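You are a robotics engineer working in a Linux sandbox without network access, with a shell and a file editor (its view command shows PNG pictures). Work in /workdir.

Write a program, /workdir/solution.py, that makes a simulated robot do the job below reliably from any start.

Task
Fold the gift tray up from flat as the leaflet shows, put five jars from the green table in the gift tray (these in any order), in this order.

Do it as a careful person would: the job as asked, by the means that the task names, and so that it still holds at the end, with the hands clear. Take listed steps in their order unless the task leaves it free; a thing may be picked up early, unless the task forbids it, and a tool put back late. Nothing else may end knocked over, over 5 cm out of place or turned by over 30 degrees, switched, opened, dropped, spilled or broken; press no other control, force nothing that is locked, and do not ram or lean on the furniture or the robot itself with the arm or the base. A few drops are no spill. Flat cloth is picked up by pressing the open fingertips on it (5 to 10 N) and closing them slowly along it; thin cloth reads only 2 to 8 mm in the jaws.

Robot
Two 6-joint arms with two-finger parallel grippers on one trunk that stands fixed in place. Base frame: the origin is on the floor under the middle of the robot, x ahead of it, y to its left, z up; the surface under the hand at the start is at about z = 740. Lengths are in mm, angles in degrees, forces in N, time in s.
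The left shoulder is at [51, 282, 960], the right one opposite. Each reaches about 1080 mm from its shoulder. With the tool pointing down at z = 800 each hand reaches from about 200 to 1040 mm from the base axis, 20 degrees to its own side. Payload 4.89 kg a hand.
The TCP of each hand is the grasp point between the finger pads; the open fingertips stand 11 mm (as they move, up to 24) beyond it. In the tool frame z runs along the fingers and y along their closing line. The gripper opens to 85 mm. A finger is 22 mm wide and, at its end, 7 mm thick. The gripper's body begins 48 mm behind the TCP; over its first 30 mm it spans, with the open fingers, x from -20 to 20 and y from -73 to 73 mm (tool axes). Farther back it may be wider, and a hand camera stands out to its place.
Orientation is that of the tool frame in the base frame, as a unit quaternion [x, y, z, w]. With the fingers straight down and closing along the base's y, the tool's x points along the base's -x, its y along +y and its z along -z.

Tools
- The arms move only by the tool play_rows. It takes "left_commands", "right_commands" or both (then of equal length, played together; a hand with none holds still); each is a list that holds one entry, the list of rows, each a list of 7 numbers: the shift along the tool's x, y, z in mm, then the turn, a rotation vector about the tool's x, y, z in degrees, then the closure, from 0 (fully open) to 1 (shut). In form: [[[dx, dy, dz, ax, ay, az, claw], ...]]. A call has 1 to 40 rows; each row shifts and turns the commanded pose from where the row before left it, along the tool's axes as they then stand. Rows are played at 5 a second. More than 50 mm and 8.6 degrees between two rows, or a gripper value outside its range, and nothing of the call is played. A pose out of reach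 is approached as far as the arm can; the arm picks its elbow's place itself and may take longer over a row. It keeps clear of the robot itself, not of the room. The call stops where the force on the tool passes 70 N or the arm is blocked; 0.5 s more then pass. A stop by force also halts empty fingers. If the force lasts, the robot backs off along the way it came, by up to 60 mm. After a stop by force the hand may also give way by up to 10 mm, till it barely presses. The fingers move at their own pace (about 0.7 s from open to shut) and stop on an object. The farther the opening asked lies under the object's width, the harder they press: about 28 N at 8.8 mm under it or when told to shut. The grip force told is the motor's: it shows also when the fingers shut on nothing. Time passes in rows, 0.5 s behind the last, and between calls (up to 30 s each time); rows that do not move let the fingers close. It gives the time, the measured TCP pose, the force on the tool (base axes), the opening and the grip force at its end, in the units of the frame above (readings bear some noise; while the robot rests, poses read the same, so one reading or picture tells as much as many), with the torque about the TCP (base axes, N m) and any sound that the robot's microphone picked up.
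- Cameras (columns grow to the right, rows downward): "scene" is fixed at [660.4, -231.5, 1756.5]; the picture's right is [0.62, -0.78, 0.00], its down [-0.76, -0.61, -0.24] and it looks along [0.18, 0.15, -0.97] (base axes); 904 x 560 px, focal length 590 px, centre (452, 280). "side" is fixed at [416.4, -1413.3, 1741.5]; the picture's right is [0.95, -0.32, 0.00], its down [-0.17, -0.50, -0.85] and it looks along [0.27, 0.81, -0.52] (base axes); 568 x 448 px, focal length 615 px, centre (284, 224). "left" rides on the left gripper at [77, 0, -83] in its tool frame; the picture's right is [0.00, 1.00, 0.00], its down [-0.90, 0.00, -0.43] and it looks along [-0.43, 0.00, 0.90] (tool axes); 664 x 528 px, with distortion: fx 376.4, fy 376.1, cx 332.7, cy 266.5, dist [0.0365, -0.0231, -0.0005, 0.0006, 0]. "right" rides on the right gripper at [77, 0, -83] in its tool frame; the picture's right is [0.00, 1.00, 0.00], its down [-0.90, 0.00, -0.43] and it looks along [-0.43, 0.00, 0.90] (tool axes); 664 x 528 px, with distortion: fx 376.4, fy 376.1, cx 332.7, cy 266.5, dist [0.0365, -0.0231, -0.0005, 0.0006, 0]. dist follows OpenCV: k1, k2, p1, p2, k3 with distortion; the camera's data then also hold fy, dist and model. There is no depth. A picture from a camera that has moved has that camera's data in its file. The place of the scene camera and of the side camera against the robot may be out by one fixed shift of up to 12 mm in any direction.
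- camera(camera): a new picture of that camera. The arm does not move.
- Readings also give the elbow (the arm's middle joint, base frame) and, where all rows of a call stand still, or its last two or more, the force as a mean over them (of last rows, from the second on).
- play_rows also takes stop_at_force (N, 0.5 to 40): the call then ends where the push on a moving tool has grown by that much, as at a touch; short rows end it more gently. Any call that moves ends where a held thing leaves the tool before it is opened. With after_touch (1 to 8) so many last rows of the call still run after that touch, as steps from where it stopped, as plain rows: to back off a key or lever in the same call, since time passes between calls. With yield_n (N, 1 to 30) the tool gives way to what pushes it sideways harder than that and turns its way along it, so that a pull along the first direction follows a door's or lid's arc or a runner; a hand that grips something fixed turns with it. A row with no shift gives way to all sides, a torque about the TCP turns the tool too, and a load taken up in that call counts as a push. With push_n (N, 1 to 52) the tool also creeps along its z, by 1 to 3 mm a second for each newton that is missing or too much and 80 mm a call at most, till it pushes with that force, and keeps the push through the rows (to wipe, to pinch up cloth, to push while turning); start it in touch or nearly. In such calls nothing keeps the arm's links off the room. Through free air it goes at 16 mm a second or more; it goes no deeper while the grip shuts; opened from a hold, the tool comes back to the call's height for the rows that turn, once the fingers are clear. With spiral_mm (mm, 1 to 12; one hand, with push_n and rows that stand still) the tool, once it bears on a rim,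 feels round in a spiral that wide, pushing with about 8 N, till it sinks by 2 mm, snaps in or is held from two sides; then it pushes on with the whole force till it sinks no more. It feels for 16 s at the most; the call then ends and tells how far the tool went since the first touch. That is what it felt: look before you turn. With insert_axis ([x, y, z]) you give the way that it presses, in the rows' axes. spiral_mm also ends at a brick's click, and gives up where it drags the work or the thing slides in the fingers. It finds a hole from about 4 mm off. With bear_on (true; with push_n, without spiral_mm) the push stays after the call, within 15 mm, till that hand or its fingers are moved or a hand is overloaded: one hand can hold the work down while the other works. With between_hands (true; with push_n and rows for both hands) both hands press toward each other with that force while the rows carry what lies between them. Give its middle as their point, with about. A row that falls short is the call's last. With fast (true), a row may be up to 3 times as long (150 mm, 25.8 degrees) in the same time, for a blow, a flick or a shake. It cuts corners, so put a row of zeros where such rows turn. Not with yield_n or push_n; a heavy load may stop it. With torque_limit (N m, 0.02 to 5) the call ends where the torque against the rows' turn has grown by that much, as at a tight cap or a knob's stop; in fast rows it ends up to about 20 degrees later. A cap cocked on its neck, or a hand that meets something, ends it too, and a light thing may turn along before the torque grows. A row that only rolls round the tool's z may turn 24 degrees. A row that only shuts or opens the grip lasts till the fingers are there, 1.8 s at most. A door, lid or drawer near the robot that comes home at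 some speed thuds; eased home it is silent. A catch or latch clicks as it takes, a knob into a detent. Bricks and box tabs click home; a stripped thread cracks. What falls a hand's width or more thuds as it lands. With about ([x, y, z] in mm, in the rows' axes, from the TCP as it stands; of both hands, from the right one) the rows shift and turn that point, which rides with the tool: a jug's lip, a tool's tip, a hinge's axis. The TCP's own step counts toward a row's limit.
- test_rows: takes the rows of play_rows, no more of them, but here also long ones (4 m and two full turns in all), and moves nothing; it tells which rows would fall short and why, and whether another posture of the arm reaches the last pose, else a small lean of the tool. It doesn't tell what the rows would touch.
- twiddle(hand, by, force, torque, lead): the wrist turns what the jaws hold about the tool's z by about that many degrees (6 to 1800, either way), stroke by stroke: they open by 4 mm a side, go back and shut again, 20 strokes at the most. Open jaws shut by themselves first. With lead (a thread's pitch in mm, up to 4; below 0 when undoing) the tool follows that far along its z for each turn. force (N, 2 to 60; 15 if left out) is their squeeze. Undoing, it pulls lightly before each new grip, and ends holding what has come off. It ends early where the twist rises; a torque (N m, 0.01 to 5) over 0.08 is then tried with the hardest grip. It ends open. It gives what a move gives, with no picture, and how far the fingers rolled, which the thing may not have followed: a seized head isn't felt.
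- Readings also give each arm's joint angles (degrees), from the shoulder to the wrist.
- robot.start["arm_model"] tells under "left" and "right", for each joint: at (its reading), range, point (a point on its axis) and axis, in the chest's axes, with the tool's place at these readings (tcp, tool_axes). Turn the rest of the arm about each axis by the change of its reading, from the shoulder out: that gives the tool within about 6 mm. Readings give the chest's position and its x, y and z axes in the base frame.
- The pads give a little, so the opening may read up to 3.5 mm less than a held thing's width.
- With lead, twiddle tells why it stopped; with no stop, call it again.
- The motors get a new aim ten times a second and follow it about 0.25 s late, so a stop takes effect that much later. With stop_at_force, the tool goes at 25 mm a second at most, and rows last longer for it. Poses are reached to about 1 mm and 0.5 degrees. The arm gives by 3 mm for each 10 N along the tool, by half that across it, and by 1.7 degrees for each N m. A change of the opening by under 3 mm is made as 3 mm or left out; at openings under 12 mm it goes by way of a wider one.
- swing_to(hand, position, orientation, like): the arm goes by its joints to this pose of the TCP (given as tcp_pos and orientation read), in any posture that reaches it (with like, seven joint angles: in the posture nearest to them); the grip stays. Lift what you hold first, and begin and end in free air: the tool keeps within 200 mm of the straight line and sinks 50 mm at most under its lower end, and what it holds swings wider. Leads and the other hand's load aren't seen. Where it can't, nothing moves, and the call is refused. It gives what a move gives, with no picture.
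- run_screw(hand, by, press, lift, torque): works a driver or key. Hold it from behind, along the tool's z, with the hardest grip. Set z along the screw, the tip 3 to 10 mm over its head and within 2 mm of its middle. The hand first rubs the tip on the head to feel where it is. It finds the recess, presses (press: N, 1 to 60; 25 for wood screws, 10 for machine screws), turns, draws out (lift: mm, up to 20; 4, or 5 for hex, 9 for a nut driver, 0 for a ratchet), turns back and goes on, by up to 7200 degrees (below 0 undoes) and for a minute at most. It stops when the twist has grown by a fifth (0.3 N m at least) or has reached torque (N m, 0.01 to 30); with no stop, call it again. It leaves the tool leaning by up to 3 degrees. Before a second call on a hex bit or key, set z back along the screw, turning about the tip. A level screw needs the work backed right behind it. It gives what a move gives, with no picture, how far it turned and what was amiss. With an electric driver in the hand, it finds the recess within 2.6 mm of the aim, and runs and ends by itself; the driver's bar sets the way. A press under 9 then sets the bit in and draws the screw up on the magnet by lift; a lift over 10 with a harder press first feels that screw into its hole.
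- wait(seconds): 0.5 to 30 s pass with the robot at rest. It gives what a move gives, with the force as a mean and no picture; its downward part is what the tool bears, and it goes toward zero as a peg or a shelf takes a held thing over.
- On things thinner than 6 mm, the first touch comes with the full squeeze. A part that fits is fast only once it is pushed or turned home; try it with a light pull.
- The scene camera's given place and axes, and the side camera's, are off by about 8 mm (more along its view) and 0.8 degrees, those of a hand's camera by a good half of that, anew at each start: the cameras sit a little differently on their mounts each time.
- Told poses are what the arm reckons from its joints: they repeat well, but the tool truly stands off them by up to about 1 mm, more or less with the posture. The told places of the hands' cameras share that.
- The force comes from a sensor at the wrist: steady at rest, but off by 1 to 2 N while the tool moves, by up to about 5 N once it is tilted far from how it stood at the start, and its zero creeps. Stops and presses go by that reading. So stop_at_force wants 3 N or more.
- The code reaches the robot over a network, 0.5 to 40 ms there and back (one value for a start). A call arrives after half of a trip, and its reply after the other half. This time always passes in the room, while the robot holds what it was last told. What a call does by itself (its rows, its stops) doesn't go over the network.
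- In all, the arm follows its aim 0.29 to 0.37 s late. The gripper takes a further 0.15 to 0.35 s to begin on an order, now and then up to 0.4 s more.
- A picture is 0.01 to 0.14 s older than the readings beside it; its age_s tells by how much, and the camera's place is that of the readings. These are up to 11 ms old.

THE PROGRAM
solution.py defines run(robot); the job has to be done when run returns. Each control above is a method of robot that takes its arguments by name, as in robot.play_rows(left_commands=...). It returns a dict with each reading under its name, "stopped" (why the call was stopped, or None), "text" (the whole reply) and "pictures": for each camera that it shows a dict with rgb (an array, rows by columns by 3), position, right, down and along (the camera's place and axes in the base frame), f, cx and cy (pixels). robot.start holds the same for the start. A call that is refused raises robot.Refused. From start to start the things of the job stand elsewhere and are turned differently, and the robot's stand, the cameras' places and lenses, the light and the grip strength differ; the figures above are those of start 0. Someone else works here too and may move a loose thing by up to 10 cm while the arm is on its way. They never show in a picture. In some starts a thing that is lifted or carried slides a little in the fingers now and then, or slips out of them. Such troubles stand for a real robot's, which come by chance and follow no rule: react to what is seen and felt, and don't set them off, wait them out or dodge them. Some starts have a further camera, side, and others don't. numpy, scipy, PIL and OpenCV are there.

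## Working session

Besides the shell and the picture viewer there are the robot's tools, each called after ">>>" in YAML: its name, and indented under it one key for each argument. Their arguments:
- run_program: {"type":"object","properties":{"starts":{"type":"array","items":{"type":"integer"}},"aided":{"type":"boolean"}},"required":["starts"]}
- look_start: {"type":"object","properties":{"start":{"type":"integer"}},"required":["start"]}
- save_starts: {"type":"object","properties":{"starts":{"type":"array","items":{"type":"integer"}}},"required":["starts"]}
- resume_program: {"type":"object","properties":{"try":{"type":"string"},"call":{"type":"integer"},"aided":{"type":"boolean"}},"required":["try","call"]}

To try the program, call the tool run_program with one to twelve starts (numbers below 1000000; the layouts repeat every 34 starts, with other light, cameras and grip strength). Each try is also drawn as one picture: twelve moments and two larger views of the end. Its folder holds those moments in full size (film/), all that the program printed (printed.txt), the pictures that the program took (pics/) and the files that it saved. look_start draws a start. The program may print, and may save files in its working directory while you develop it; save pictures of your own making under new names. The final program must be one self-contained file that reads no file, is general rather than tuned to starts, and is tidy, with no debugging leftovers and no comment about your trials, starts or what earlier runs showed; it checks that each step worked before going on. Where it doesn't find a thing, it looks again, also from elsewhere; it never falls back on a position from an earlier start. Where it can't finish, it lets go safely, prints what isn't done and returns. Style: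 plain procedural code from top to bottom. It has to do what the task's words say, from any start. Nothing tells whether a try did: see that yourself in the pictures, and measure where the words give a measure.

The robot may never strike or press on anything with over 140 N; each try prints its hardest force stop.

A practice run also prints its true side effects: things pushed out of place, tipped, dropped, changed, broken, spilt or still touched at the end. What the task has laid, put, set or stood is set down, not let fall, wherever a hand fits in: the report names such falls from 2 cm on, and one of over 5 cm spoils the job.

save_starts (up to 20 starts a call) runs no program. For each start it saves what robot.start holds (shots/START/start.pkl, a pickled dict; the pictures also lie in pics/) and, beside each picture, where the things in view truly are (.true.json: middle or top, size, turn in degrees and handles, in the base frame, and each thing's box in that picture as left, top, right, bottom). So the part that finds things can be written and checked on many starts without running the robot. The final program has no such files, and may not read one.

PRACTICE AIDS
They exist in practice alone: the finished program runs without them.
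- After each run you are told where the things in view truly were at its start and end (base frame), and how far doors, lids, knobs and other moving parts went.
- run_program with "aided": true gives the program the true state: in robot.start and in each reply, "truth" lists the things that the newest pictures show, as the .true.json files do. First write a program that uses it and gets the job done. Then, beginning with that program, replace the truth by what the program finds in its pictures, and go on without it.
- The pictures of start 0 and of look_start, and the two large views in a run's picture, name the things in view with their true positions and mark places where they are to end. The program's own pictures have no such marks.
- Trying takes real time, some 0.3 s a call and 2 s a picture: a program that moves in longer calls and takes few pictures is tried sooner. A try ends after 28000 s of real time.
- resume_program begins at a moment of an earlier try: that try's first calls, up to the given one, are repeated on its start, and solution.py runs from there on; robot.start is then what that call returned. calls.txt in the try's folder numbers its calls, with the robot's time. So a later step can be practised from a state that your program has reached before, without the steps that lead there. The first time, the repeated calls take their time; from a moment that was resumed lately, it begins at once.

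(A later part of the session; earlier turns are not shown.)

>>> run_program:
  starts: [0]
  aided: true

```text
start 0: the program ran to its end; ended at 904 s after 404 calls; force stops 0; side effects: gift jar was dropped, not set down; jar was let fall 6 cm into its place; picture: runs/018_start0/film.png
truly, at the start (base frame, mm): gift tray middle [799.0, -82.0, 741.0], turned 82.0 degrees; jar middle [902.0, 212.0, 769.0], turned -91.0 degrees; gift tray inside top [795.0, -82.0, 743.0], turned 82.0 degrees; jar middle [990.0, 223.0, 769.0], turned -79.0 degrees; jar middle [930.0, -351.0, 769.0], turned -53.0 degrees; jar middle [778.0, 236.0, 769.0], turned -83.0 degrees; jar middle [810.0, -387.0, 769.0], turned -70.0 degrees; gift tray left back ear middle [677.0, -215.0, 741.0], turned to 0.0 degrees (shut 90.0, open 0.0); gift tray left inner wall middle [770.0, -284.0, 741.0], turned to 0.0 degrees (shut 90.0, open 0.0); gift tray left wall top middle [774.0, -255.0, 741.0], turned to 0.0 degrees (shut 90.0, open 0.0); gift tray left outer wall middle [778.0, -226.0, 741.0], turned to 0.0 degrees (shut 90.0, open 0.0); gift tray left front ear middle [879.0, -245.0, 741.0], turned to 0.0 degrees (shut 90.0, open 0.0); gift tray right back ear middle [720.0, 80.0, 741.0], turned to 0.0 degrees (shut 90.0, open 0.0); gift tray back wall middle [697.0, -67.0, 741.0], turned to 0.0 degrees (shut 90.0, open 0.0); gift tray front wall middle [901.0, -97.0, 741.0], turned to 0.0 degrees (shut 90.0, open 0.0); gift tray right inner wall middle [829.0, 120.0, 741.0], turned to 0.0 degrees (shut 90.0, open 0.0)
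truly, at the end (base frame, mm): gift tray middle [738.0, -1.0, 741.0], turned -90.0 degrees; jar middle [743.0, 346.0, 761.0], turned 115.0 degrees; gift tray inside top [742.0, -1.0, 743.0], turned -90.0 degrees; jar middle [774.0, 64.0, 772.0], turned -73.0 degrees; jar middle [774.0, -63.0, 772.0], turned -75.0 degrees; jar middle [739.0, 0.0, 772.0], turned -58.0 degrees; jar middle [702.0, 63.0, 772.0], turned -68.0 degrees; gift tray right wall top middle [738.0, -116.0, 795.0], turned to 80.1 degrees (shut 90.0, open 0.0); gift tray left wall top middle [738.0, 115.0, 795.0], turned to 80.4 degrees (shut 90.0, open 0.0); gift tray right front ear middle [696.0, -116.0, 767.0], turned to 89.6 degrees (shut 90.0, open 0.0); gift tray left front ear middle [696.0, 114.0, 767.0], turned to 89.6 degrees (shut 90.0, open 0.0); gift tray right outer wall middle [738.0, -119.0, 768.0], turned to 89.5 degrees (shut 90.0, open 0.0); gift tray left outer wall middle [738.0, 118.0, 768.0], turned to 89.5 degrees (shut 90.0, open 0.0); gift tray right inner wall middle [738.0, -112.0, 770.0], turned to 99.0 degrees (shut 90.0, open 0.0); gift tray left inner wall middle [738.0, 111.0, 770.0], turned to 98.7 degrees (shut 90.0, open 0.0)
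truly, parts that move: gift tray left back ear turns from 90 (shut) to 0 (open) degrees: 0 at the start, -31.6 to 155.6 on the way, 89.6 at the end; gift tray left inner wall turns from 90 (shut) to 0 (open) degrees: 0 at the start, 0 to 108.1 on the way, 98.7 at the end; gift tray left wall top turns from 90 (shut) to 0 (open) degrees: 0 at the start, 0 to 99.1 on the way, 80.4 at the end; gift tray left outer wall turns from 90 (shut) to 0 (open) degrees: 0 at the start, 0 to 92.1 on the way, 89.5 at the end; gift tray left front ear turns from 90 (shut) to 0 (open) degrees: 0 at the start, -29.3 to 152.6 on the way, 89.6 at the end; gift tray right back ear turns from 90 (shut) to 0 (open) degrees: 0 at the start, -31.6 to 155.4 on the way, 89.6 at the end; gift tray back wall turns from 90 (shut) to 0 (open) degrees: 0 at the start, 0 to 148 on the way, 87.4 at the end; gift tray front wall turns from 90 (shut) to 0 (open) degrees: 0 at the start, 0 to 147.5 on the way, 90.1 at the end
lock_end bw=86 fw=86 lbe=90 lfe=90 liw=100 low=90 lwt=79 rbe=83 rfe=83 riw=1 row=43 rwt=1
[249-251 611s] see_tray 660,3,0.5 42,80,86 err 1.4,1.3,0.5
   ! 254 stopped in row 19 (left hand): the force on the tool changed by as much as was asked; the commanded pose now l
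   ! 258 stopped in row 6 (right hand): the held thing left the tool; the commanded pose is now the measured one
   ! 268 stopped in row 5 (left hand): the held thing left the tool; the commanded pose is now the measured one
[270-273 664s] see_tray 660,2,0.3 81,84 err 0.6,1.4,0.3
[249-273 664s] lock_end bw=86 fw=86 lbe=90 lfe=90 liw=99 low=90 lwt=80 rbe=90 rfe=90 riw=100 row=90 rwt=79
[273-275 666s] see_tray 659,2,0.3 83,83 err -0.3,1.4,0.3
   heard 278 click, click
[275-281 684s] slide True
[281-283 688s] see_tray 739,0,-0.1 89,85 err 0.5,1.2,-0.1
[283-285 690s] see_tray 739,0,-0.1 89,85 err 0.5,1.4,-0.1
[285-298 710s] survey 842,312 991,224 812,-388 932,-351
[298-303 719s] take_jar -1 [ 811.  -385.4   48. ] w=43.2
   ! 306 stopped in row 18 (right hand): the force on the tool changed by as much as was asked; the commanded pose now 
[305-308 733s] release_jar 51.5
[303-308 733s] carry_jar True [775.6  63.3   0. ]
[308-310 736s] see_tray 739,0,-0.1 89,86 err 1.3,1.2,-0.1
[310-323 755s] survey 842,312 933,-351 986,234
[323-330 769s] take_jar 1 [841.7 309.2  48. ] w=42.9
   ! 333 stopped in row 18 (left hand): the force on the tool changed by as much as was asked; the commanded pose now l
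[332-335 783s] release_jar 52.4
[330-335 783s] carry_jar True [776.2 -62.8   0. ]
[335-337 785s] see_tray 739,-0,-0.3 88,86 err 1.0,0.8,-0.3
[337-350 805s] survey 932,-352 986,233
[350-356 816s] take_jar -1 [ 930.7 -349.7   48. ] w=42.9
   ! 359 stopped in row 18 (right hand): the force on the tool changed by as much as was asked; the commanded pose now 
[358-361 830s] release_jar 51.6
[356-361 830s] carry_jar True [739.   -0.2   0. ]
[361-363 833s] see_tray 739,0,-0.3 89,86 err 0.7,1.1,-0.3
[363-376 852s] survey 986,234
[376-383 866s] take_jar 1 [990.4 223.3  48. ] w=42.9
   ! 386 stopped in row 18 (left hand): the force on the tool changed by as much as was asked; the commanded pose now l
[385-388 880s] release_jar 51.0
[383-388 880s] carry_jar True [702.   63.3   0. ]
[388-390 882s] see_tray 738,-0,-0.3 90,85 err 0.2,0.6,-0.3
[390-403 902s] survey 
Not done: only 4 of the 5 jars are in the tray (no further jar was found).
END bw=87 fw=90 lbe=90 lfe=90 liw=99 low=90 lwt=80 rbe=90 rfe=90 riw=99 row=90 rwt=80
```

```bash
cd /workdir; grep -v "changed by as much" runs/018_start0/printed.txt | cut -c1-170 | head -90
```

```text
[0-3 5s] find_edge 613 0.0
[3-7 10s] see_tray 796,-84,-8.4  err -3.1,-1.7,-0.4
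[7-11 13s] survey 776,239 903,214 811,-390 934,-354 986,234
[11-26 40s] take_jar 1 [903.2 213.7  48. ] w=42.9
[28-31 50s] release_jar 107.1
[26-31 50s] carry_jar True [823.1 300.    0. ]
[31-44 68s] survey 840,313 811,-390 936,-352 986,234
[44-46 72s] see_tray 796,-84,-8.4  err -3.4,-2.0,-0.4
[46-52 92s] drag table 740.8
[52-55 97s] see_tray 674,-4,-3.3  err -5.1,-0.8,-0.3
[55-61 110s] drag table 742.1
[61-64 116s] see_tray 663,-1,-1.2  err -4.9,-1.2,-0.2
[64-71 135s] calibrate {1: array([-3.4, -2.6,  6.6])}
[71-78 153s] calibrate {1: array([-3.4, -2.6,  6.6]), -1: array([-5. ,  1.6, 13.1])}
[78-80 155s] see_tray 668,0,-1.2  err 0.3,0.3,-0.2
[80-86 168s] drag table 740.6
[86-89 174s] see_tray 661,1,-0.6  err 1.4,0.6,0.4
   ! 100 stopped in row 5 (left hand): the held thing left the tool; the commanded pose is now the measured one
[78-103 215s] raise_wall bw=84 lbe=-13 rbe=-13
[103-116 234s] survey 842,311 813,-387 932,-352 986,234
[116-118 238s] see_tray 665,-0,0.8 78,-12,-13 err 1.1,0.8,-0.2
[118-125 266s] slide True
[125-127 270s] see_tray 659,2,-0.1 83,-12,-12 err 1.4,-0.4,-0.1
   ! 138 stopped in row 5 (left hand): the held thing left the tool; the commanded pose is now the measured one
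[125-141 312s] raise_wall bw=79 fw=84 lbe=-13 lfe=-11 rbe=-13 rfe=-11
[141-143 314s] see_tray 663,1,1.0 80,-12,-12,77,-12,-12 err 0.3,0.4,-0.0
[143-149 333s] slide True
[149-151 337s] see_tray 739,0,0.0 81,-10,-10,78,-11,-12 err 2.2,0.0,0.0
   ! 163 stopped in row 5 (left hand): the held thing left the tool; the commanded pose is now the measured one
[165-168 391s] see_tray 739,-0,-0.1 74,-10,77,-11 err 1.1,-0.1,-0.1
[141-168 391s] fold_ears bw=76 fw=76 lbe=-13 lfe=-11 rbe=81 rfe=82
[168-170 394s] see_tray 739,-0,-0.1 74,-10,76,-11 err 1.2,-0.1,-0.1
   ! 181 stopped in row 5 (right hand): the held thing left the tool; the commanded pose is now the measured one
[183-186 446s] see_tray 739,0,-0.1 74,76 err 2.3,0.3,-0.1
[168-186 446s] fold_ears bw=76 fw=75 lbe=82 lfe=83 rbe=81 rfe=82
[186-188 448s] see_tray 739,0,-0.1 74,76 err 2.3,0.2,-0.1
[188-194 466s] slide True
[194-196 470s] see_tray 660,0,0.4 85,76 err 1.9,0.3,0.4
   ! 206 stopped in row 5 (left hand): the held thing left the tool; the commanded pose is now the measured one
[208-211 514s] see_tray 660,1,0.5 45,80,76 err 2.2,1.1,0.5
[186-211 514s] raise_end bw=76 fw=82 lbe=81 lfe=83 rbe=81 rfe=82 riw=1 row=45 rwt=1
[211-213 516s] see_tray 660,1,0.6 44,80,77 err 2.4,1.3,0.6
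   ! 222 stopped in row 5 (right hand): the held thing left the tool; the commanded pose is now the measured one
[224-227 557s] see_tray 661,2,0.2 45,46,83,76 err 1.6,0.6,0.2
[211-227 557s] raise_end bw=76 fw=81 lbe=82 lfe=83 liw=1 low=92 lwt=1 rbe=81 rfe=82 riw=1 row=45 rwt=1
[227-229 559s] see_tray 661,2,0.3 46,45,84,76 err 1.9,1.0,0.3
   ! 244 stopped in row 5 (right hand): the held thing left the tool; the commanded pose is now the measured one
[246-249 609s] see_tray 661,3,0.3 42,79,86 err 2.3,1.4,0.3
[227-249 609s] lock_end bw=86 fw=86 lbe=90 lfe=90 liw=100 low=90 lwt=79 rbe=83 rfe=83 riw=1 row=43 rwt=1
[249-251 611s] see_tray 660,3,0.5 42,80,86 err 1.4,1.3,0.5
   ! 258 stopped in row 6 (right hand): the held thing left the tool; the commanded pose is now the measured one
   ! 268 stopped in row 5 (left hand): the held thing left the tool; the commanded pose is now the measured one
[270-273 664s] see_tray 660,2,0.3 81,84 err 0.6,1.4,0.3
[249-273 664s] lock_end bw=86 fw=86 lbe=90 lfe=90 liw=99 low=90 lwt=80 rbe=90 rfe=90 riw=100 row=90 rwt=79
[273-275 666s] see_tray 659,2,0.3 83,83 err -0.3,1.4,0.3
   heard 278 click, click
[275-281 684s] slide True
[281-283 688s] see_tray 739,0,-0.1 89,85 err 0.5,1.2,-0.1
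[283-285 690s] see_tray 739,0,-0.1 89,85 err 0.5,1.4,-0.1
[285-298 710s] survey 842,312 991,224 812,-388 932,-351
[298-303 719s] take_jar -1 [ 811.  -385.4   48. ] w=43.2
[305-308 733s] release_jar 51.5
[303-308 733s] carry_jar True [775.6  63.3   0. ]
[308-310 736s] see_tray 739,0,-0.1 89,86 err 1.3,1.2,-0.1
[310-323 755s] survey 842,312 933,-351 986,234
[323-330 769s] take_jar 1 [841.7 309.2  48. ] w=42.9
[332-335 783s] release_jar 52.4
[330-335 783s] carry_jar True [776.2 -62.8   0. ]
[335-337 785s] see_tray 739,-0,-0.3 88,86 err 1.0,0.8,-0.3
[337-350 805s] survey 932,-352 986,233
[350-356 816s] take_jar -1 [ 930.7 -349.7   48. ] w=42.9
[358-361 830s] release_jar 51.6
[356-361 830s] carry_jar True [739.   -0.2   0. ]
[361-363 833s] see_tray 739,0,-0.3 89,86 err 0.7,1.1,-0.3
[363-376 852s] survey 986,234
[376-383 866s] take_jar 1 [990.4 223.3  48. ] w=42.9
[385-388 880s] release_jar 51.0
[383-388 880s] carry_jar True [702.   63.3   0. ]
[388-390 882s] see_tray 738,-0,-0.3 90,85 err 0.2,0.6,-0.3
[390-403 902s] survey 
Not done: only 4 of the 5 jars are in the tray (no further jar was found).
END bw=87 fw=90 lbe=90 lfe=90 liw=99 low=90 lwt=80 rbe=90 rfe=90 riw=99 row=90 rwt=80
```

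View /workdir/runs/018_start0/film.png

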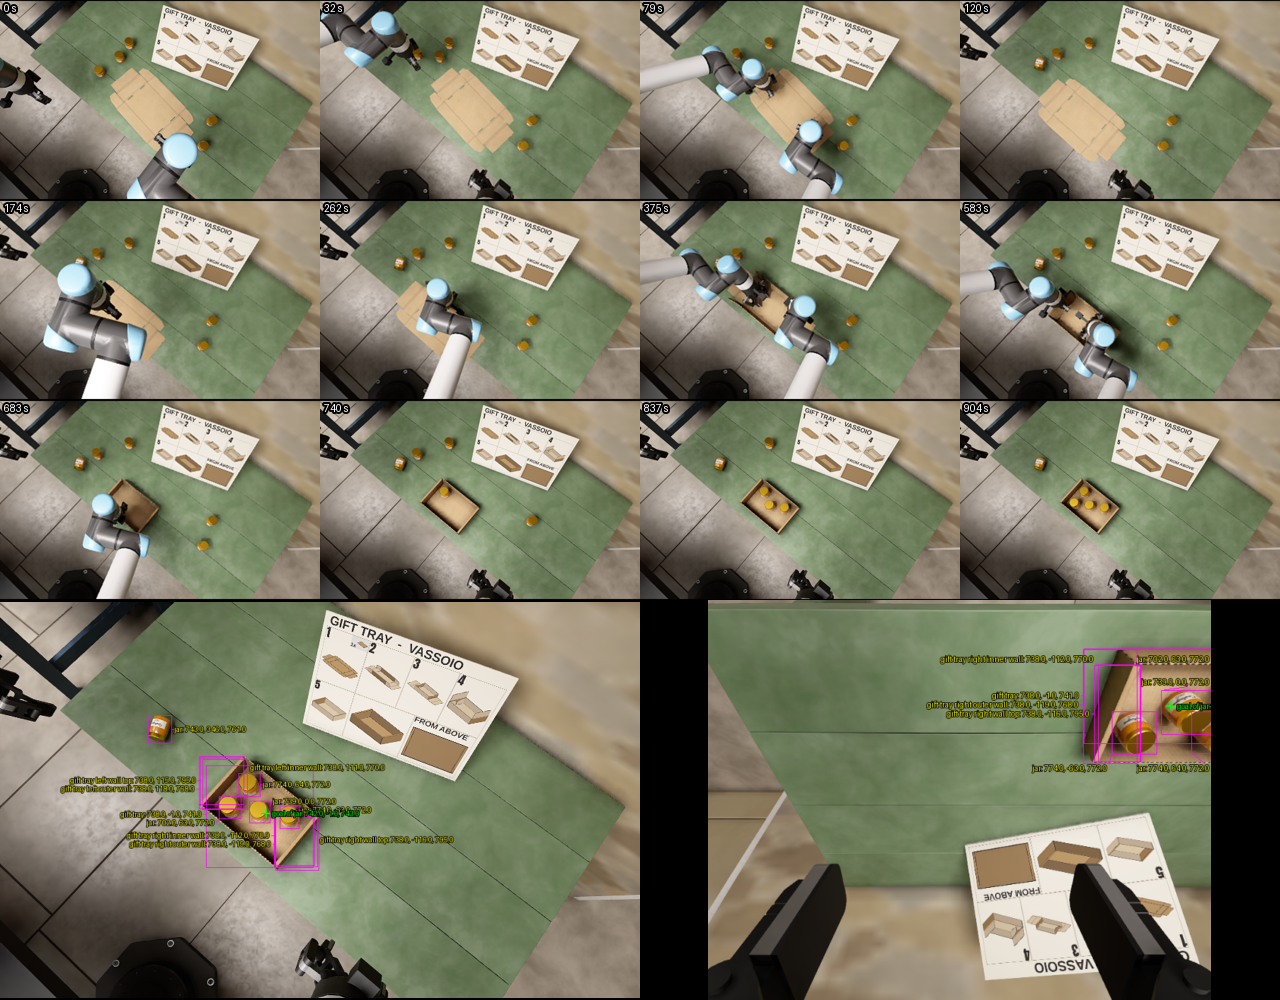

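```bash
cd /workdir && cat dev/main.py
```

```text
"""Fold the gift tray up from its flat blank, then stand the five jars in it.

Card that lies flat offers no hold.  So each wall is brought over the table's edge and
raised from below while the other hand presses the base down.

Lengths are in mm and angles in degrees; z is the height over the table.  On the tray,
a runs across it, away from the robot, and b runs along it, to the left.
A pose is (position of the TCP, axes of the tool, opening of the gripper).
"""
import itertools
import re
from types import SimpleNamespace

import cv2
import numpy as np
from scipy.optimize import minimize
from scipy.spatial.transform import Rotation

X, Y, Z = np.eye(3)
LEFT, RIGHT = 1, -1
NEAR, FAR = -1, 1
HANDS = {LEFT: "left", RIGHT: "right"}
TRIES = 3

# The robot
TABLE_HEIGHT = 740          # first guess; it is corrected by touch
OPEN, SHUT = 85, 0
CAMERA = (77, 0, -83)       # in the tool's axes
CLEAR = 150                 # height at which a hand travels
TOUCH = 5                   # N

# The blank: its thickness, its creases and the outlines of its panels
CARD = 3
WALL_CREASE, EAR_CREASE, END_CREASE = 76.5, 114.8, 118.3
WALL_HEIGHT = 53.5
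EAR = ((2.5, 0), (51.5, 0), (48, 46), (35.5, 71.5), (2.5, 71.5))
OUTER_WALL = ((0, -78), (0, 78), (53, 78), (53, -78))
INNER_WALL = ((53, -74.5), (53, 74.5), (110.5, 71), (110.5, -71))

# Angles at which its creases rest; only FLAT and SQUARE are exact
FLAT, SQUARE = 0, 90
WALL_UP, EAR_OUT, EAR_IN, END_UP = 80, -12, SQUARE, 45

# How far the tray's middle lies behind the table's edge
OVER_EDGE, ON_TABLE = 45, 125

# The jars, and their places (a, b) in the tray in the order of filling
JARS = 5
JAR_RADIUS, JAR_HEIGHT, GRIP_HEIGHT = 22, 58, 48
PLACES = ((37, 63), (37, -63), (0, 0), (-37, 63), (-37, -63))


class Trouble(Exception):
    """The job cannot be carried on."""


# ---------------------------------------------------------------- geometry

def turn(axis, angle):
    return Rotation.from_rotvec(axis * np.radians(angle)).as_matrix()


def tool(heading=0, lean=0, roll=0, spin=0):
    """Tool axes: fingers down, tipped ahead by lean and to the left by roll, camera behind."""
    return turn(Z, heading) @ turn(X, roll) @ turn(Y, -lean) @ turn(Z, spin) @ turn(Y, 180)


def tip_length(opening):
    """How far the fingertips stand beyond the TCP; they swing on links of 57 mm."""
    return np.sqrt(57 ** 2 - (opening / 2 - 5.5) ** 2) - 32.6


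def tips(point, axes, opening=SHUT, toward=(0, 0, 0)):
    """The pose that puts the fingertips at point: their middle, or their foremost corner."""
    x, y, _ = np.clip(4 * axes.T @ toward, -1, 1)
    return point - axes @ (11 * x, (opening / 2 + 7) * y, tip_length(opening)), axes, opening


def shifted(pose, by=0, opening=None):
    return pose[0] + by, pose[1], pose[2] if opening is None else opening


def raised(pose, height=CLEAR):
    return shifted(pose, Z * max(0, height - pose[0][2]))


def middle(thing):
    return np.array([thing["x"], thing["y"], thing["z"]])


def placed(tray, pose):
    """A pose given on the tray, in the robot's axes."""
    axes = turn(Z, tray["yaw"])
    return middle(tray) + axes @ pose[0], axes @ pose[1], pose[2]


def between(tray, goal):
    """The tray's places on its straight way to goal."""
    span = max(np.linalg.norm(middle(goal) - middle(tray)) / 10, abs(goal["yaw"] - tray["yaw"]) / 3)
    return [{**tray, **{key: tray[key] + part * (goal[key] - tray[key]) for key in ("x", "y", "yaw")}}
            for part in np.linspace(0, 1, int(span) + 2)]


def distance(point, other):
    return np.linalg.norm((point - other)[..., :2], axis=-1)


def tray_shapes(tray):
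    """The corners of each panel, with the creases at the angles that tray holds."""
    shapes = [[(a * WALL_CREASE, b * END_CREASE, 0) for a in (-1, 1) for b in (-1, 1)]]
    for side in (NEAR, FAR):
        wall = turn(Y, -side * tray["wall", side])
        up, inward = wall @ X * side, wall @ Z
        feet = {end: side * WALL_CREASE * X + end * EAR_CREASE * Y for end in HANDS}
        shapes.append([foot + height * up for foot in feet.values() for height in (0, WALL_HEIGHT)])
        for end, foot in feet.items():
            angle = np.radians(tray["ear", side, end])
            along = end * np.cos(angle) * Y + np.sin(angle) * inward
            shapes.append([foot + height * up + length * along for height, length in EAR])
    for end in HANDS:
        up = turn(X, end * tray["end", end]) @ Y * end
        for panel in (OUTER_WALL,) if tray["end", end] == SQUARE else (OUTER_WALL, INNER_WALL):
            shapes.append([end * END_CREASE * Y + height * up + a * X for height, a in panel])
    axes = turn(Z, tray["yaw"])
    return [np.array(shape) @ axes.T + middle(tray) + CARD * Z for shape in shapes]


def jar_shapes(jar):
    around = np.radians(np.arange(0, 360, 15))
    ring = np.column_stack([np.cos(around), np.sin(around), 0 * around])
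    rings = ((JAR_RADIUS, 2), (JAR_RADIUS, JAR_HEIGHT - 14), (JAR_RADIUS - 2, JAR_HEIGHT))
    return [np.vstack([radius * ring + height * Z for radius, height in rings]) + middle(jar)]


def finger_shapes(pose):
    position, axes, opening = pose
    inner, tip = opening / 2, tip_length(opening)
    sections = ((14, inner - 3, inner + 11, tip + 3), (16, inner - 3, inner + 20, tip - 36),
                (23, inner - 12, 76, -50), (23, 0, 76, -62))
    return [np.array([(side * x, finger * y, z) for x, y0, y1, z in pair
                      for side in (-1, 1) for y in (y0, y1)]) @ axes.T + position
            for finger in (-1, 1) for pair in zip(sections, sections[1:])]


# ---------------------------------------------------------------- moving

def measured(w, hand):
    name = HANDS[hand]
    return (np.array(w.reply[name + "_tcp_pos"]) - w.table * Z,
            Rotation.from_quat(w.reply[name + "_orientation"]).as_matrix(),
            w.reply[name + "_gripper_width"])


def force(w, hand):
    return np.array(w.reply[HANDS[hand] + "_wrist_force"])


def catch_up(w):
    """After a stop, the next rows start from where the hands stand."""
    for hand in HANDS:
        w.aim[hand] = shifted(measured(w, hand), opening=w.aim[hand][2])


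def subdivided(pose, way, step):
    poses = []
    for end in way:
        shift, spin = end[0] - pose[0], Rotation.from_matrix(pose[1].T @ end[1]).as_rotvec()
        count = int(max(np.linalg.norm(shift) / step, np.degrees(np.linalg.norm(spin)) / 8)) + 1
        poses += [(pose[0] + part * shift, pose[1] @ Rotation.from_rotvec(part * spin).as_matrix(), end[2])
                  for part in np.arange(1, count + 1) / count]
        pose = end
    return poses


def rows(pose, poses):
    return [[float(value) for value in (*(axes.T @ (end[0] - position)),
                                        *Rotation.from_matrix(axes.T @ end[1]).as_rotvec(degrees=True),
                                        np.clip(1 - end[2] / OPEN, 0, 1))]
            for (position, axes, _), end in zip([pose] + poses, poses)]


def move(w, ways, step=40, rest=0, **options):
    """Take hands through their poses; a hand without any keeps to its goal, and so to its press.

    Returns False where a touch that was asked for, or the loss of a jar, ended the move.
    """
    w.goal.update({hand: way[-1] for hand, way in ways.items()})
    paths = {hand: subdivided(w.aim[hand], ways.get(hand, [w.goal[hand]]), step) for hand in HANDS}
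    count = max(len(path) for path in paths.values()) + rest
    paths = {hand: path + path[-1:] * (count - len(path)) for hand, path in paths.items()}
    for first in range(0, count, 40):
        part = {hand: path[first:first + 40] for hand, path in paths.items()}
        w.reply = w.robot.play_rows(left_commands=[rows(w.aim[LEFT], part[LEFT])],
                                    right_commands=[rows(w.aim[RIGHT], part[RIGHT])], **options)
        w.heard += str(w.reply.get("heard", ""))
        stopped = w.reply["stopped"]
        if not stopped:
            w.aim = {hand: poses[-1] for hand, poses in part.items()}
            continue
        row = re.search(r"row (\d+)", stopped)
        reached = min(first + (int(row.group(1)) if row else 1), count) - 1
        w.aim = {hand: path[reached] for hand, path in paths.items()}
        catch_up(w)
        if "left the tool" in stopped and not w.carrier:
            # card that slides off the fingers is no reason to stop
            return move(w, {hand: paths[hand][reached:] for hand in ways}, step, **options)
        w.goal.update({hand: w.aim[hand] for hand in ways})
        if "left the tool" in stopped or "stop_at_force" in options:
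            return False
        raise Trouble("a hand was stopped: " + stopped)
    return True


def travel(w, ends):
    """Move hands to their poses by way of a clear height."""
    for _ in range(TRIES):
        move(w, {hand: [raised(w.goal[hand]), raised(end), end] for hand, end in ends.items()}, rest=2)
        astray = [hand for hand, end in ends.items() if np.linalg.norm(measured(w, hand)[0] - end[0]) > 5]
        if not astray:
            return
        w.aim.update({hand: shifted(measured(w, hand), opening=ends[hand][2]) for hand in astray})
    raise Trouble("a hand cannot reach its place")


def feel(w, ends):
    """Move hands slowly to their poses; True if they touched something on the way."""
    return not move(w, {hand: [end] for hand, end in ends.items()}, step=5, stop_at_force=TOUCH)


def grip(w, hand, opening):
    """Open or shut a hand where it stands; returns the opening that it comes to."""
    move(w, {hand: [shifted(w.goal[hand], opening=opening)]}, rest=3)
    return measured(w, hand)[2]


def parked(hand):
    """Out of the other hand's way, with the camera on its own half of the table."""
    return np.array([620., 340 * hand, 390]), tool(lean=20), OPEN


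def park(w, *hands):
    ends = {hand: parked(hand) for hand in hands if distance(w.goal[hand][0], parked(hand)[0]) > 1}
    if ends:
        travel(w, ends)


# ---------------------------------------------------------------- seeing

def project(view, points):
    seen = (points - view.eye) @ view.axes.T
    return seen[:, :2] / np.maximum(seen[:, 2:], 1) * view.focal + view.centre


def silhouette(view, shapes):
    mask = np.zeros(view.size, np.uint8)
    for shape in shapes:
        pixels = np.clip(project(view, shape), -9000, 9000)
        cv2.fillConvexPoly(mask, cv2.convexHull(np.round(16 * pixels).astype(np.int32)), 1, shift=4)
    return mask


def grown(mask, pixels):
    disc = cv2.getStructuringElement(cv2.MORPH_ELLIPSE, (2 * pixels + 1,) * 2)
    return cv2.dilate(mask.astype(np.uint8), disc) > 0


def ground(view, height=0):
    """For each pixel, the point at this height that it shows."""
    return view.eye + view.rays * (height - view.eye[2]) / np.minimum(view.rays[..., 2:], -1e-3)


def look(w, hand=None):
    """Take a picture with a hand's camera, or else with the scene camera, and sort its pixels."""
    name = HANDS.get(hand, "scene")
    picture = w.robot.camera(camera=name)["pictures"][name]
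    view = SimpleNamespace(
        eye=np.array(picture["position"]) - w.table * Z,
        axes=np.array([picture["right"], picture["down"], picture["along"]]),
        focal=np.array([picture["f"], picture.get("fy", picture["f"])]),
        centre=np.array([picture["cx"], picture["cy"]]),
        size=picture["rgb"].shape[:2],
        calibrated=hand in w.camera_error)
    lens = np.column_stack([np.diag([*view.focal, 1])[:, :2], [*view.centre, 1]])
< truncated lines 311-549 >
...nd]))})
    return None


def release_jar(w):
    """Lower the jar till it stands, and open; returns the height at which the hand let go."""
    hand = w.carrier
    feel(w, {hand: shifted(w.goal[hand], Z * (GRIP_HEIGHT - 12 - w.goal[hand][0][2]))})
    height = w.goal[hand][0][2]
    w.carrier = None
    grip(w, hand, 2 * JAR_RADIUS + 10)
    move(w, {hand: [shifted(w.goal[hand], -70 * w.goal[hand][1] @ Z)]}, step=15)
    return height


def carry_jar(w, hand, place, heading=None):
    """Take the gripped jar to place and stand it there; False if it slipped out on the way."""
    lifted = shifted(w.goal[hand], (WALL_HEIGHT + 25) * Z)
    closing = lifted[1] @ Y
    swing = 0 if heading is None else heading - np.degrees(np.arctan2(-closing[0], closing[1]))
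    above = np.array([*place[:2], lifted[0][2]]), turn(Z, swing) @ lifted[1], SHUT
    if (move(w, {hand: [lifted]}, step=15) and move(w, {hand: [drawn_in(w, lifted), above]}, step=25, rest=2)
            and measured(w, hand)[2] > 30):
        release_jar(w)
        return True
    w.carrier = None
    grip(w, hand, OPEN)
    travel(w, {hand: drawn_in(w, raised(w.goal[hand]))})
    return False


def room_around(point, trays):
    """How far a point is from the unfolded blank, and the hands at its ends, in any of these places."""
    outline = np.array([(a * side, b * end) for a, b in ((130, 115), (112, 187), (71, 232))
                        for side in (-1, 1) for end in (-1, 1)], np.float32)
    return min(-cv2.pointPolygonTest(cv2.convexHull(outline),
                                     ((point - middle(tray)) @ turn(Z, tray["yaw"]))[:2].tolist(), True)
               for tray in trays)


def clear_way(w, trays):
    """Set aside every jar that the tray would meet in these places or on its work place."""
    work = work_place(w, OVER_EDGE)
    trays = trays + [work_place(w, ON_TABLE)] + [{**work, "yaw": yaw} for yaw in range(0, 180, 10)]
    trays += [{**work, "y": y} for y in (-70, 70)]
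    for _ in range(JARS + TRIES):
        survey(w, JARS)
        in_way = [jar for jar in w.jars if room_around(jar, trays) < JAR_RADIUS + 12]
        if not in_way:
            return
        jar = min(in_way, key=lambda jar: jar[0])
        side = LEFT if jar[1] > 0 else RIGHT
        view = w.overview[side]
        spots = [np.array([w.edge["x"] + x, side * y, 0]) for x in range(90, 251, 20) for y in range(200, 561, 20)]
        free = [spot for spot in spots if room_around(spot, trays) > JAR_RADIUS + 40
                and all(distance(spot, other) > 95 for other in w.jars if other is not jar)
                and view.green[silhouette(view, jar_shapes(dict(zip("xyz", spot)))) > 0].mean() > 0.9]
        if not free:
            raise Trouble("there is no room to set a jar aside")
        hand = take_jar(w, jar)
        if hand:
            carry_jar(w, hand, min(free, key=lambda spot: distance(spot, jar)))
    raise Trouble("a jar stands in the blank's way")


def load_jars(w):
    hand = RIGHT
    for _ in range(JARS + 2 * TRIES):
        view, _ = see_tray(w, hand)
        packed = [jar for jar in jars_in(view) if in_tray(w, jar)]
        w.packed = len(packed)
        if w.packed >= JARS:
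            return
        places = [middle(w.tray) + turn(Z, w.tray["yaw"]) @ (a, b, 0) for a, b in PLACES]
        free = [place for place in places if all(distance(place, jar) > 55 for jar in packed)]
        survey(w, JARS - w.packed)
        if not w.jars or not free:
            raise Trouble("no place is free in the tray" if w.jars else "no further jar was found")
        # the nearest jar first: those that need a leaning hand go into the near row
        hand = take_jar(w, min(w.jars, key=lambda jar: jar[0])) or hand
        if w.carrier:
            carry_jar(w, hand, free[0], w.tray["yaw"])
    raise Trouble("the jars could not all be put in")


# ---------------------------------------------------------------- moving the tray

def work_place(w, depth):
    return {**w.tray, "x": w.edge["x"] + depth, "y": 0, "yaw": w.edge["yaw"]}


def drag(w, goal):
    """Press a fingertip of each hand on the flat ends of the blank and draw it along."""
    poses = {}
    for hand in HANDS:
        point = middle(w.tray) + turn(Z, w.tray["yaw"]) @ (-15, 145 * hand, 0)
        heading, lean = arm_to(hand, point)
        poses[hand] = tool(heading, lean + 5)

    def pressing(tray, height):
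        return {hand: tips(middle(tray) + turn(Z, tray["yaw"]) @ (-15, 145 * hand, height), axes, toward=-Z)
                for hand, axes in poses.items()}

    travel(w, pressing(w.tray, 40))
    if not feel(w, pressing(w.tray, -25)):
        raise Trouble("the table was not felt")
    w.table += np.mean([measured(w, hand)[0][2] - pose[0][2] for hand, pose in pressing(w.tray, CARD).items()])
    catch_up(w)
    way = [pressing(tray, -1) for tray in between(w.tray, goal)]
    move(w, {hand: [way[0][hand]] for hand in HANDS}, rest=2)
    move(w, {hand: [poses[hand] for poses in way] for hand in HANDS}, step=6, rest=2)
    move(w, {hand: [pose] for hand, pose in pressing(goal, 15).items()}, step=5)
    w.tray = goal
    travel(w, {hand: raised(pose) for hand, pose in pressing(goal, 15).items()})


def slide(w, goal):
    """Pinch the standing near wall and slide the tray to goal; False if no wall stands there."""
    pose = tips((-WALL_CREASE, 0, 22), tool(spin=-90))
    park(w, LEFT)
    travel(w, {RIGHT: placed(w.tray, shifted(pose, 60 * Z, 60))})
    held = not feel(w, {RIGHT: placed(w.tray, shifted(pose, opening=60))}) and 1 < grip(w, RIGHT, SHUT) < 6
    if held:
        move(w, {RIGHT: [placed(tray, pose) for tray in between(w.tray, goal)]}, step=6, rest=2)
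        w.tray = goal
    grip(w, RIGHT, 45)
    move(w, {RIGHT: [raised(w.goal[RIGHT])]}, step=20)
    return held


def bring_tray(w, depth):
    """See that the tray lies square to the table's edge, with its middle so far behind it."""
    for _ in range(2 * TRIES):
        see_tray(w)
        goal = work_place(w, depth)
        x, y, yaw = (abs(w.tray[key] - goal[key]) for key in ("x", "y", "yaw"))
        if x < 8 and y < 25 and yaw < 4:
            return
        if y > 25 or yaw > 10 or not w.jars:
            clear_way(w, between(w.tray, goal))
            if distance(middle(see_tray(w)[1]), middle(w.tray)) > 10:
                continue
        if w.tray["wall", NEAR] == FLAT:
            drag(w, goal)
        else:
            slide(w, goal)
    raise Trouble("the tray could not be brought to the table's edge")


def turn_round(w):
    """Turn the tray by its first wall, so that the other one comes to the table's edge."""
    clear_way(w, [])
    for _ in range(TRIES):
        see_tray(w)
        goal = work_place(w, OVER_EDGE)
        if slide(w, {**goal, "yaw": goal["yaw"] + 180}):
            w.tray = goal
            set_wall(w.tray, FAR, WALL_UP, EAR_OUT)
            set_wall(w.tray, NEAR, FLAT, FLAT)
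            return
        set_wall(w.tray, NEAR, FLAT, FLAT)
        raise_wall(w)
    raise Trouble("the first long wall does not stand")


# ---------------------------------------------------------------- folding

def set_wall(tray, side, wall, ears):
    tray.update({("wall", side): wall, ("ear", side, LEFT): ears, ("ear", side, RIGHT): ears})


def stroke(w, hand, poses, step, rest=0):
    move(w, {hand: [placed(w.tray, pose) for pose in poses]}, step, rest)


def hold_down(w, hand, a, b):
    """Press the base down with both fingertips of a hand; False if they did not land on it."""
    def pose(height):
        return placed(w.tray, tips((a, b * hand, height), tool(roll=-25 * hand, spin=90 * hand), 50, -Z))

    travel(w, {hand: pose(80)})
    if not feel(w, {hand: pose(-10)}) or measured(w, hand)[0][2] > pose(CARD + 6)[0][2]:
        return False
    move(w, {hand: [pose(-10)]}, step=4, rest=2)
    return True


def let_up(w, hand):
    move(w, {hand: [shifted(w.goal[hand], 25 * Z)]}, step=6)
    move(w, {hand: [raised(w.goal[hand])]}, step=25)


def raise_wall(w):
    """Push the overhanging long wall up from below, and far enough over that it springs back upright."""
    axes = tool(lean=40)

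    def push(angle):
        along, normal = turn(Y, angle) @ -X, turn(Y, angle) @ Z
        point = (-WALL_CREASE, -10, CARD / 2) + np.interp(angle, (110, 150), (44, 36)) * along - CARD / 2 * normal
        return tips(point, axes, toward=normal if angle > 50 else X)

    for _ in range(TRIES):
        bring_tray(w, OVER_EDGE)
        travel(w, {RIGHT: placed(w.tray, tips((-190, -10, 90), axes))})
        resistance = 0
        if hold_down(w, LEFT, 25, 55):
            stroke(w, RIGHT, [tips((-170, -10, -22), axes), tips((-132, -10, -24), axes)], 20, rest=2)
            unloaded = force(w, RIGHT)
            stroke(w, RIGHT, [push(angle) for angle in range(-15, 141, 5)], 8)
            for angle in (150, 160, 170):
                stroke(w, RIGHT, [push(angle)], 3, rest=3)
                resistance = np.linalg.norm(force(w, RIGHT) - unloaded)
                if resistance > 20:
                    break
            stroke(w, RIGHT, [push(back) for back in range(angle, 55, -10)]
                   + [tips((-150, -10, 50), axes), tips((-170, -10, 110), axes)], 15)
        let_up(w, LEFT)
        park(w, LEFT)
        if resistance > 5:
            set_wall(w.tray, NEAR, WALL_UP, EAR_OUT)
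            return
    raise Trouble("a long wall could not be raised")


def fold_ears(w, end):
    """Push both ears of one end in, far enough that they spring back square."""
    axes = tool(roll=-15 * end, spin=-90 * end)

    def push(side, angle):
        swing = turn(Z, side * end * angle)
        along, normal = swing @ Y * end, swing @ X * -side
        return tips((78 * side, EAR_CREASE * end, 25) + 42 * along - CARD / 2 * normal, axes, toward=normal)

    sides = [NEAR, FAR]
    for _ in range(TRIES):
        bring_tray(w, ON_TABLE)
        park(w, end)
        if hold_down(w, -end, 0, 55):
            for side in sides:
                travel(w, {end: placed(w.tray, shifted(push(side, -60), 60 * Z))})
                stroke(w, end, [push(side, angle) for angle in range(-60, 161, 10)], 10, rest=2)
                stroke(w, end, [push(side, angle) for angle in range(160, 65, -10)], 12)
            travel(w, {end: raised(w.goal[end])})
        let_up(w, -end)
        w.tray.update({("ear", side, end): EAR_IN for side in sides})
        view, found = see_tray(w)
        sides = [side for side in sides if not folded(view, found, ("ear", side, end), EAR_OUT)]
        if not sides:
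            return
        w.tray.update({("ear", side, end): EAR_OUT for side in sides})
    raise Trouble("an ear could not be folded in")


def folded(view, tray, crease, before):
    """Whether the view shows this crease as tray has it, rather than as it was before."""
    return match(view, view.tray_like, tray_shapes(tray)) > max(
        match(view, view.tray_like, tray_shapes({**tray, crease: before + off})) for off in (-10, 0, 10))


def raise_end(w, end):
    """Lift an end flap by the side that overhangs the table's edge, till it stands upright."""
    axes = tool(lean=40)

    def lift(angle, a=-71):
        point = (a, END_CREASE * end, 0) + turn(X, end * angle) @ Y * end * (85 - angle / 18)
        return point - axes @ (-11, -7 * end, 10), axes, SHUT

    for _ in range(TRIES):
        bring_tray(w, OVER_EDGE)
        park(w, end)
        if hold_down(w, -end, 8, 55):
            travel(w, {end: placed(w.tray, shifted(lift(-6, -110), 60 * Z))})
            stroke(w, end, [lift(-6, -110)], 20)
            stroke(w, end, [lift(angle) for angle in range(-6, 91, 4)], 8, rest=2)
            stroke(w, end, [lift(angle) for angle in range(90, 25, -10)] + [lift(30, -115)], 12)
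            travel(w, {end: raised(w.goal[end])})
        let_up(w, -end)
        w.tray["end", end] = END_UP
        view, found = see_tray(w)
        if found["end", end] > 25:
            return
        w.tray["end", end] = FLAT
    raise Trouble("an end wall could not be raised")


def lock_end(w, end):
    """Roll the inner wall over the ears with one finger, then squeeze it home against the other."""
    def poses(way):
        return [tips((0, end * (b + opening / 2), z), tool(), opening) for b, z, opening in way]

    # where the inner finger's pad is, how high, and the opening
    over = poses([(235, 55, 54), (200, 60, 54), (170, 75, 54), (140, 88, 54), (112, 90, 54), (92, 84, 54),
                  (78, 70, 54), (73, 56, 54), (74, 42, 50), (80, 30, 43), (88, 20, 34), (88, 12, 34)])
    home = poses([(92, 8, 30), (96, 7, 26), (100, 7, 21), (104, 7, 17), (108, 7, 13), (115, 7, SHUT)])
    for _ in range(TRIES):
        bring_tray(w, OVER_EDGE)
        park(w, end)
        thickness = OPEN
        if hold_down(w, -end, 8, 55):
            travel(w, {end: placed(w.tray, over[0])})
            stroke(w, end, over, 6, rest=2)
            for pose in home:
                stroke(w, end, [pose], 5, rest=3)
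            thickness = measured(w, end)[2]
            grip(w, end, 30)
            move(w, {end: [raised(w.goal[end])]}, step=15)
        let_up(w, -end)
        if thickness < 13:
            w.tray["end", end] = SQUARE
            view, found = see_tray(w)
            if folded(view, found, ("end", end), END_UP):
                return
            w.tray["end", end] = END_UP
    raise Trouble("an end wall did not lock")


# ---------------------------------------------------------------- the job

def begin(robot):
    w = SimpleNamespace(robot=robot, reply=robot.start, table=TABLE_HEIGHT, edge=None, camera_error={},
                        carrier=None, jars=[], packed=0, overview={}, heard="")
    w.aim = {hand: measured(w, hand) for hand in HANDS}
    w.goal = dict(w.aim)
    w.tray = {"x": 0, "y": 0, "z": 0, "yaw": 0, ("end", LEFT): FLAT, ("end", RIGHT): FLAT}
    for side in (NEAR, FAR):
        set_wall(w.tray, side, FLAT, FLAT)
    return w


def fold_tray(w):
    find_edge(w)
    w.tray["x"] = w.edge["x"] + 200
    bring_tray(w, OVER_EDGE)
    for hand in (LEFT, RIGHT):
        calibrate(w, hand)
    raise_wall(w)
    turn_round(w)
    raise_wall(w)
    for end in (RIGHT, LEFT):
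        fold_ears(w, end)
    for end in (RIGHT, LEFT):
        raise_end(w, end)
    for end in (LEFT, RIGHT):
        lock_end(w, end)


def run(robot):
    w = begin(robot)
    undone = "the tray is not folded and no jar is in it"
    try:
        fold_tray(w)
        undone = None
        bring_tray(w, ON_TABLE)
        load_jars(w)
        print("Done: the tray is folded and holds the five jars.")
    except (Trouble, robot.Refused) as trouble:
        print(f"Not done: {undone or f'only {w.packed} of the {JARS} jars are in the tray'} ({trouble}).")
    try:
        if w.carrier:
            release_jar(w)
        park(w, LEFT, RIGHT)
    except (Trouble, robot.Refused) as trouble:
        print(f"The hands could not be drawn back ({trouble}).")
```

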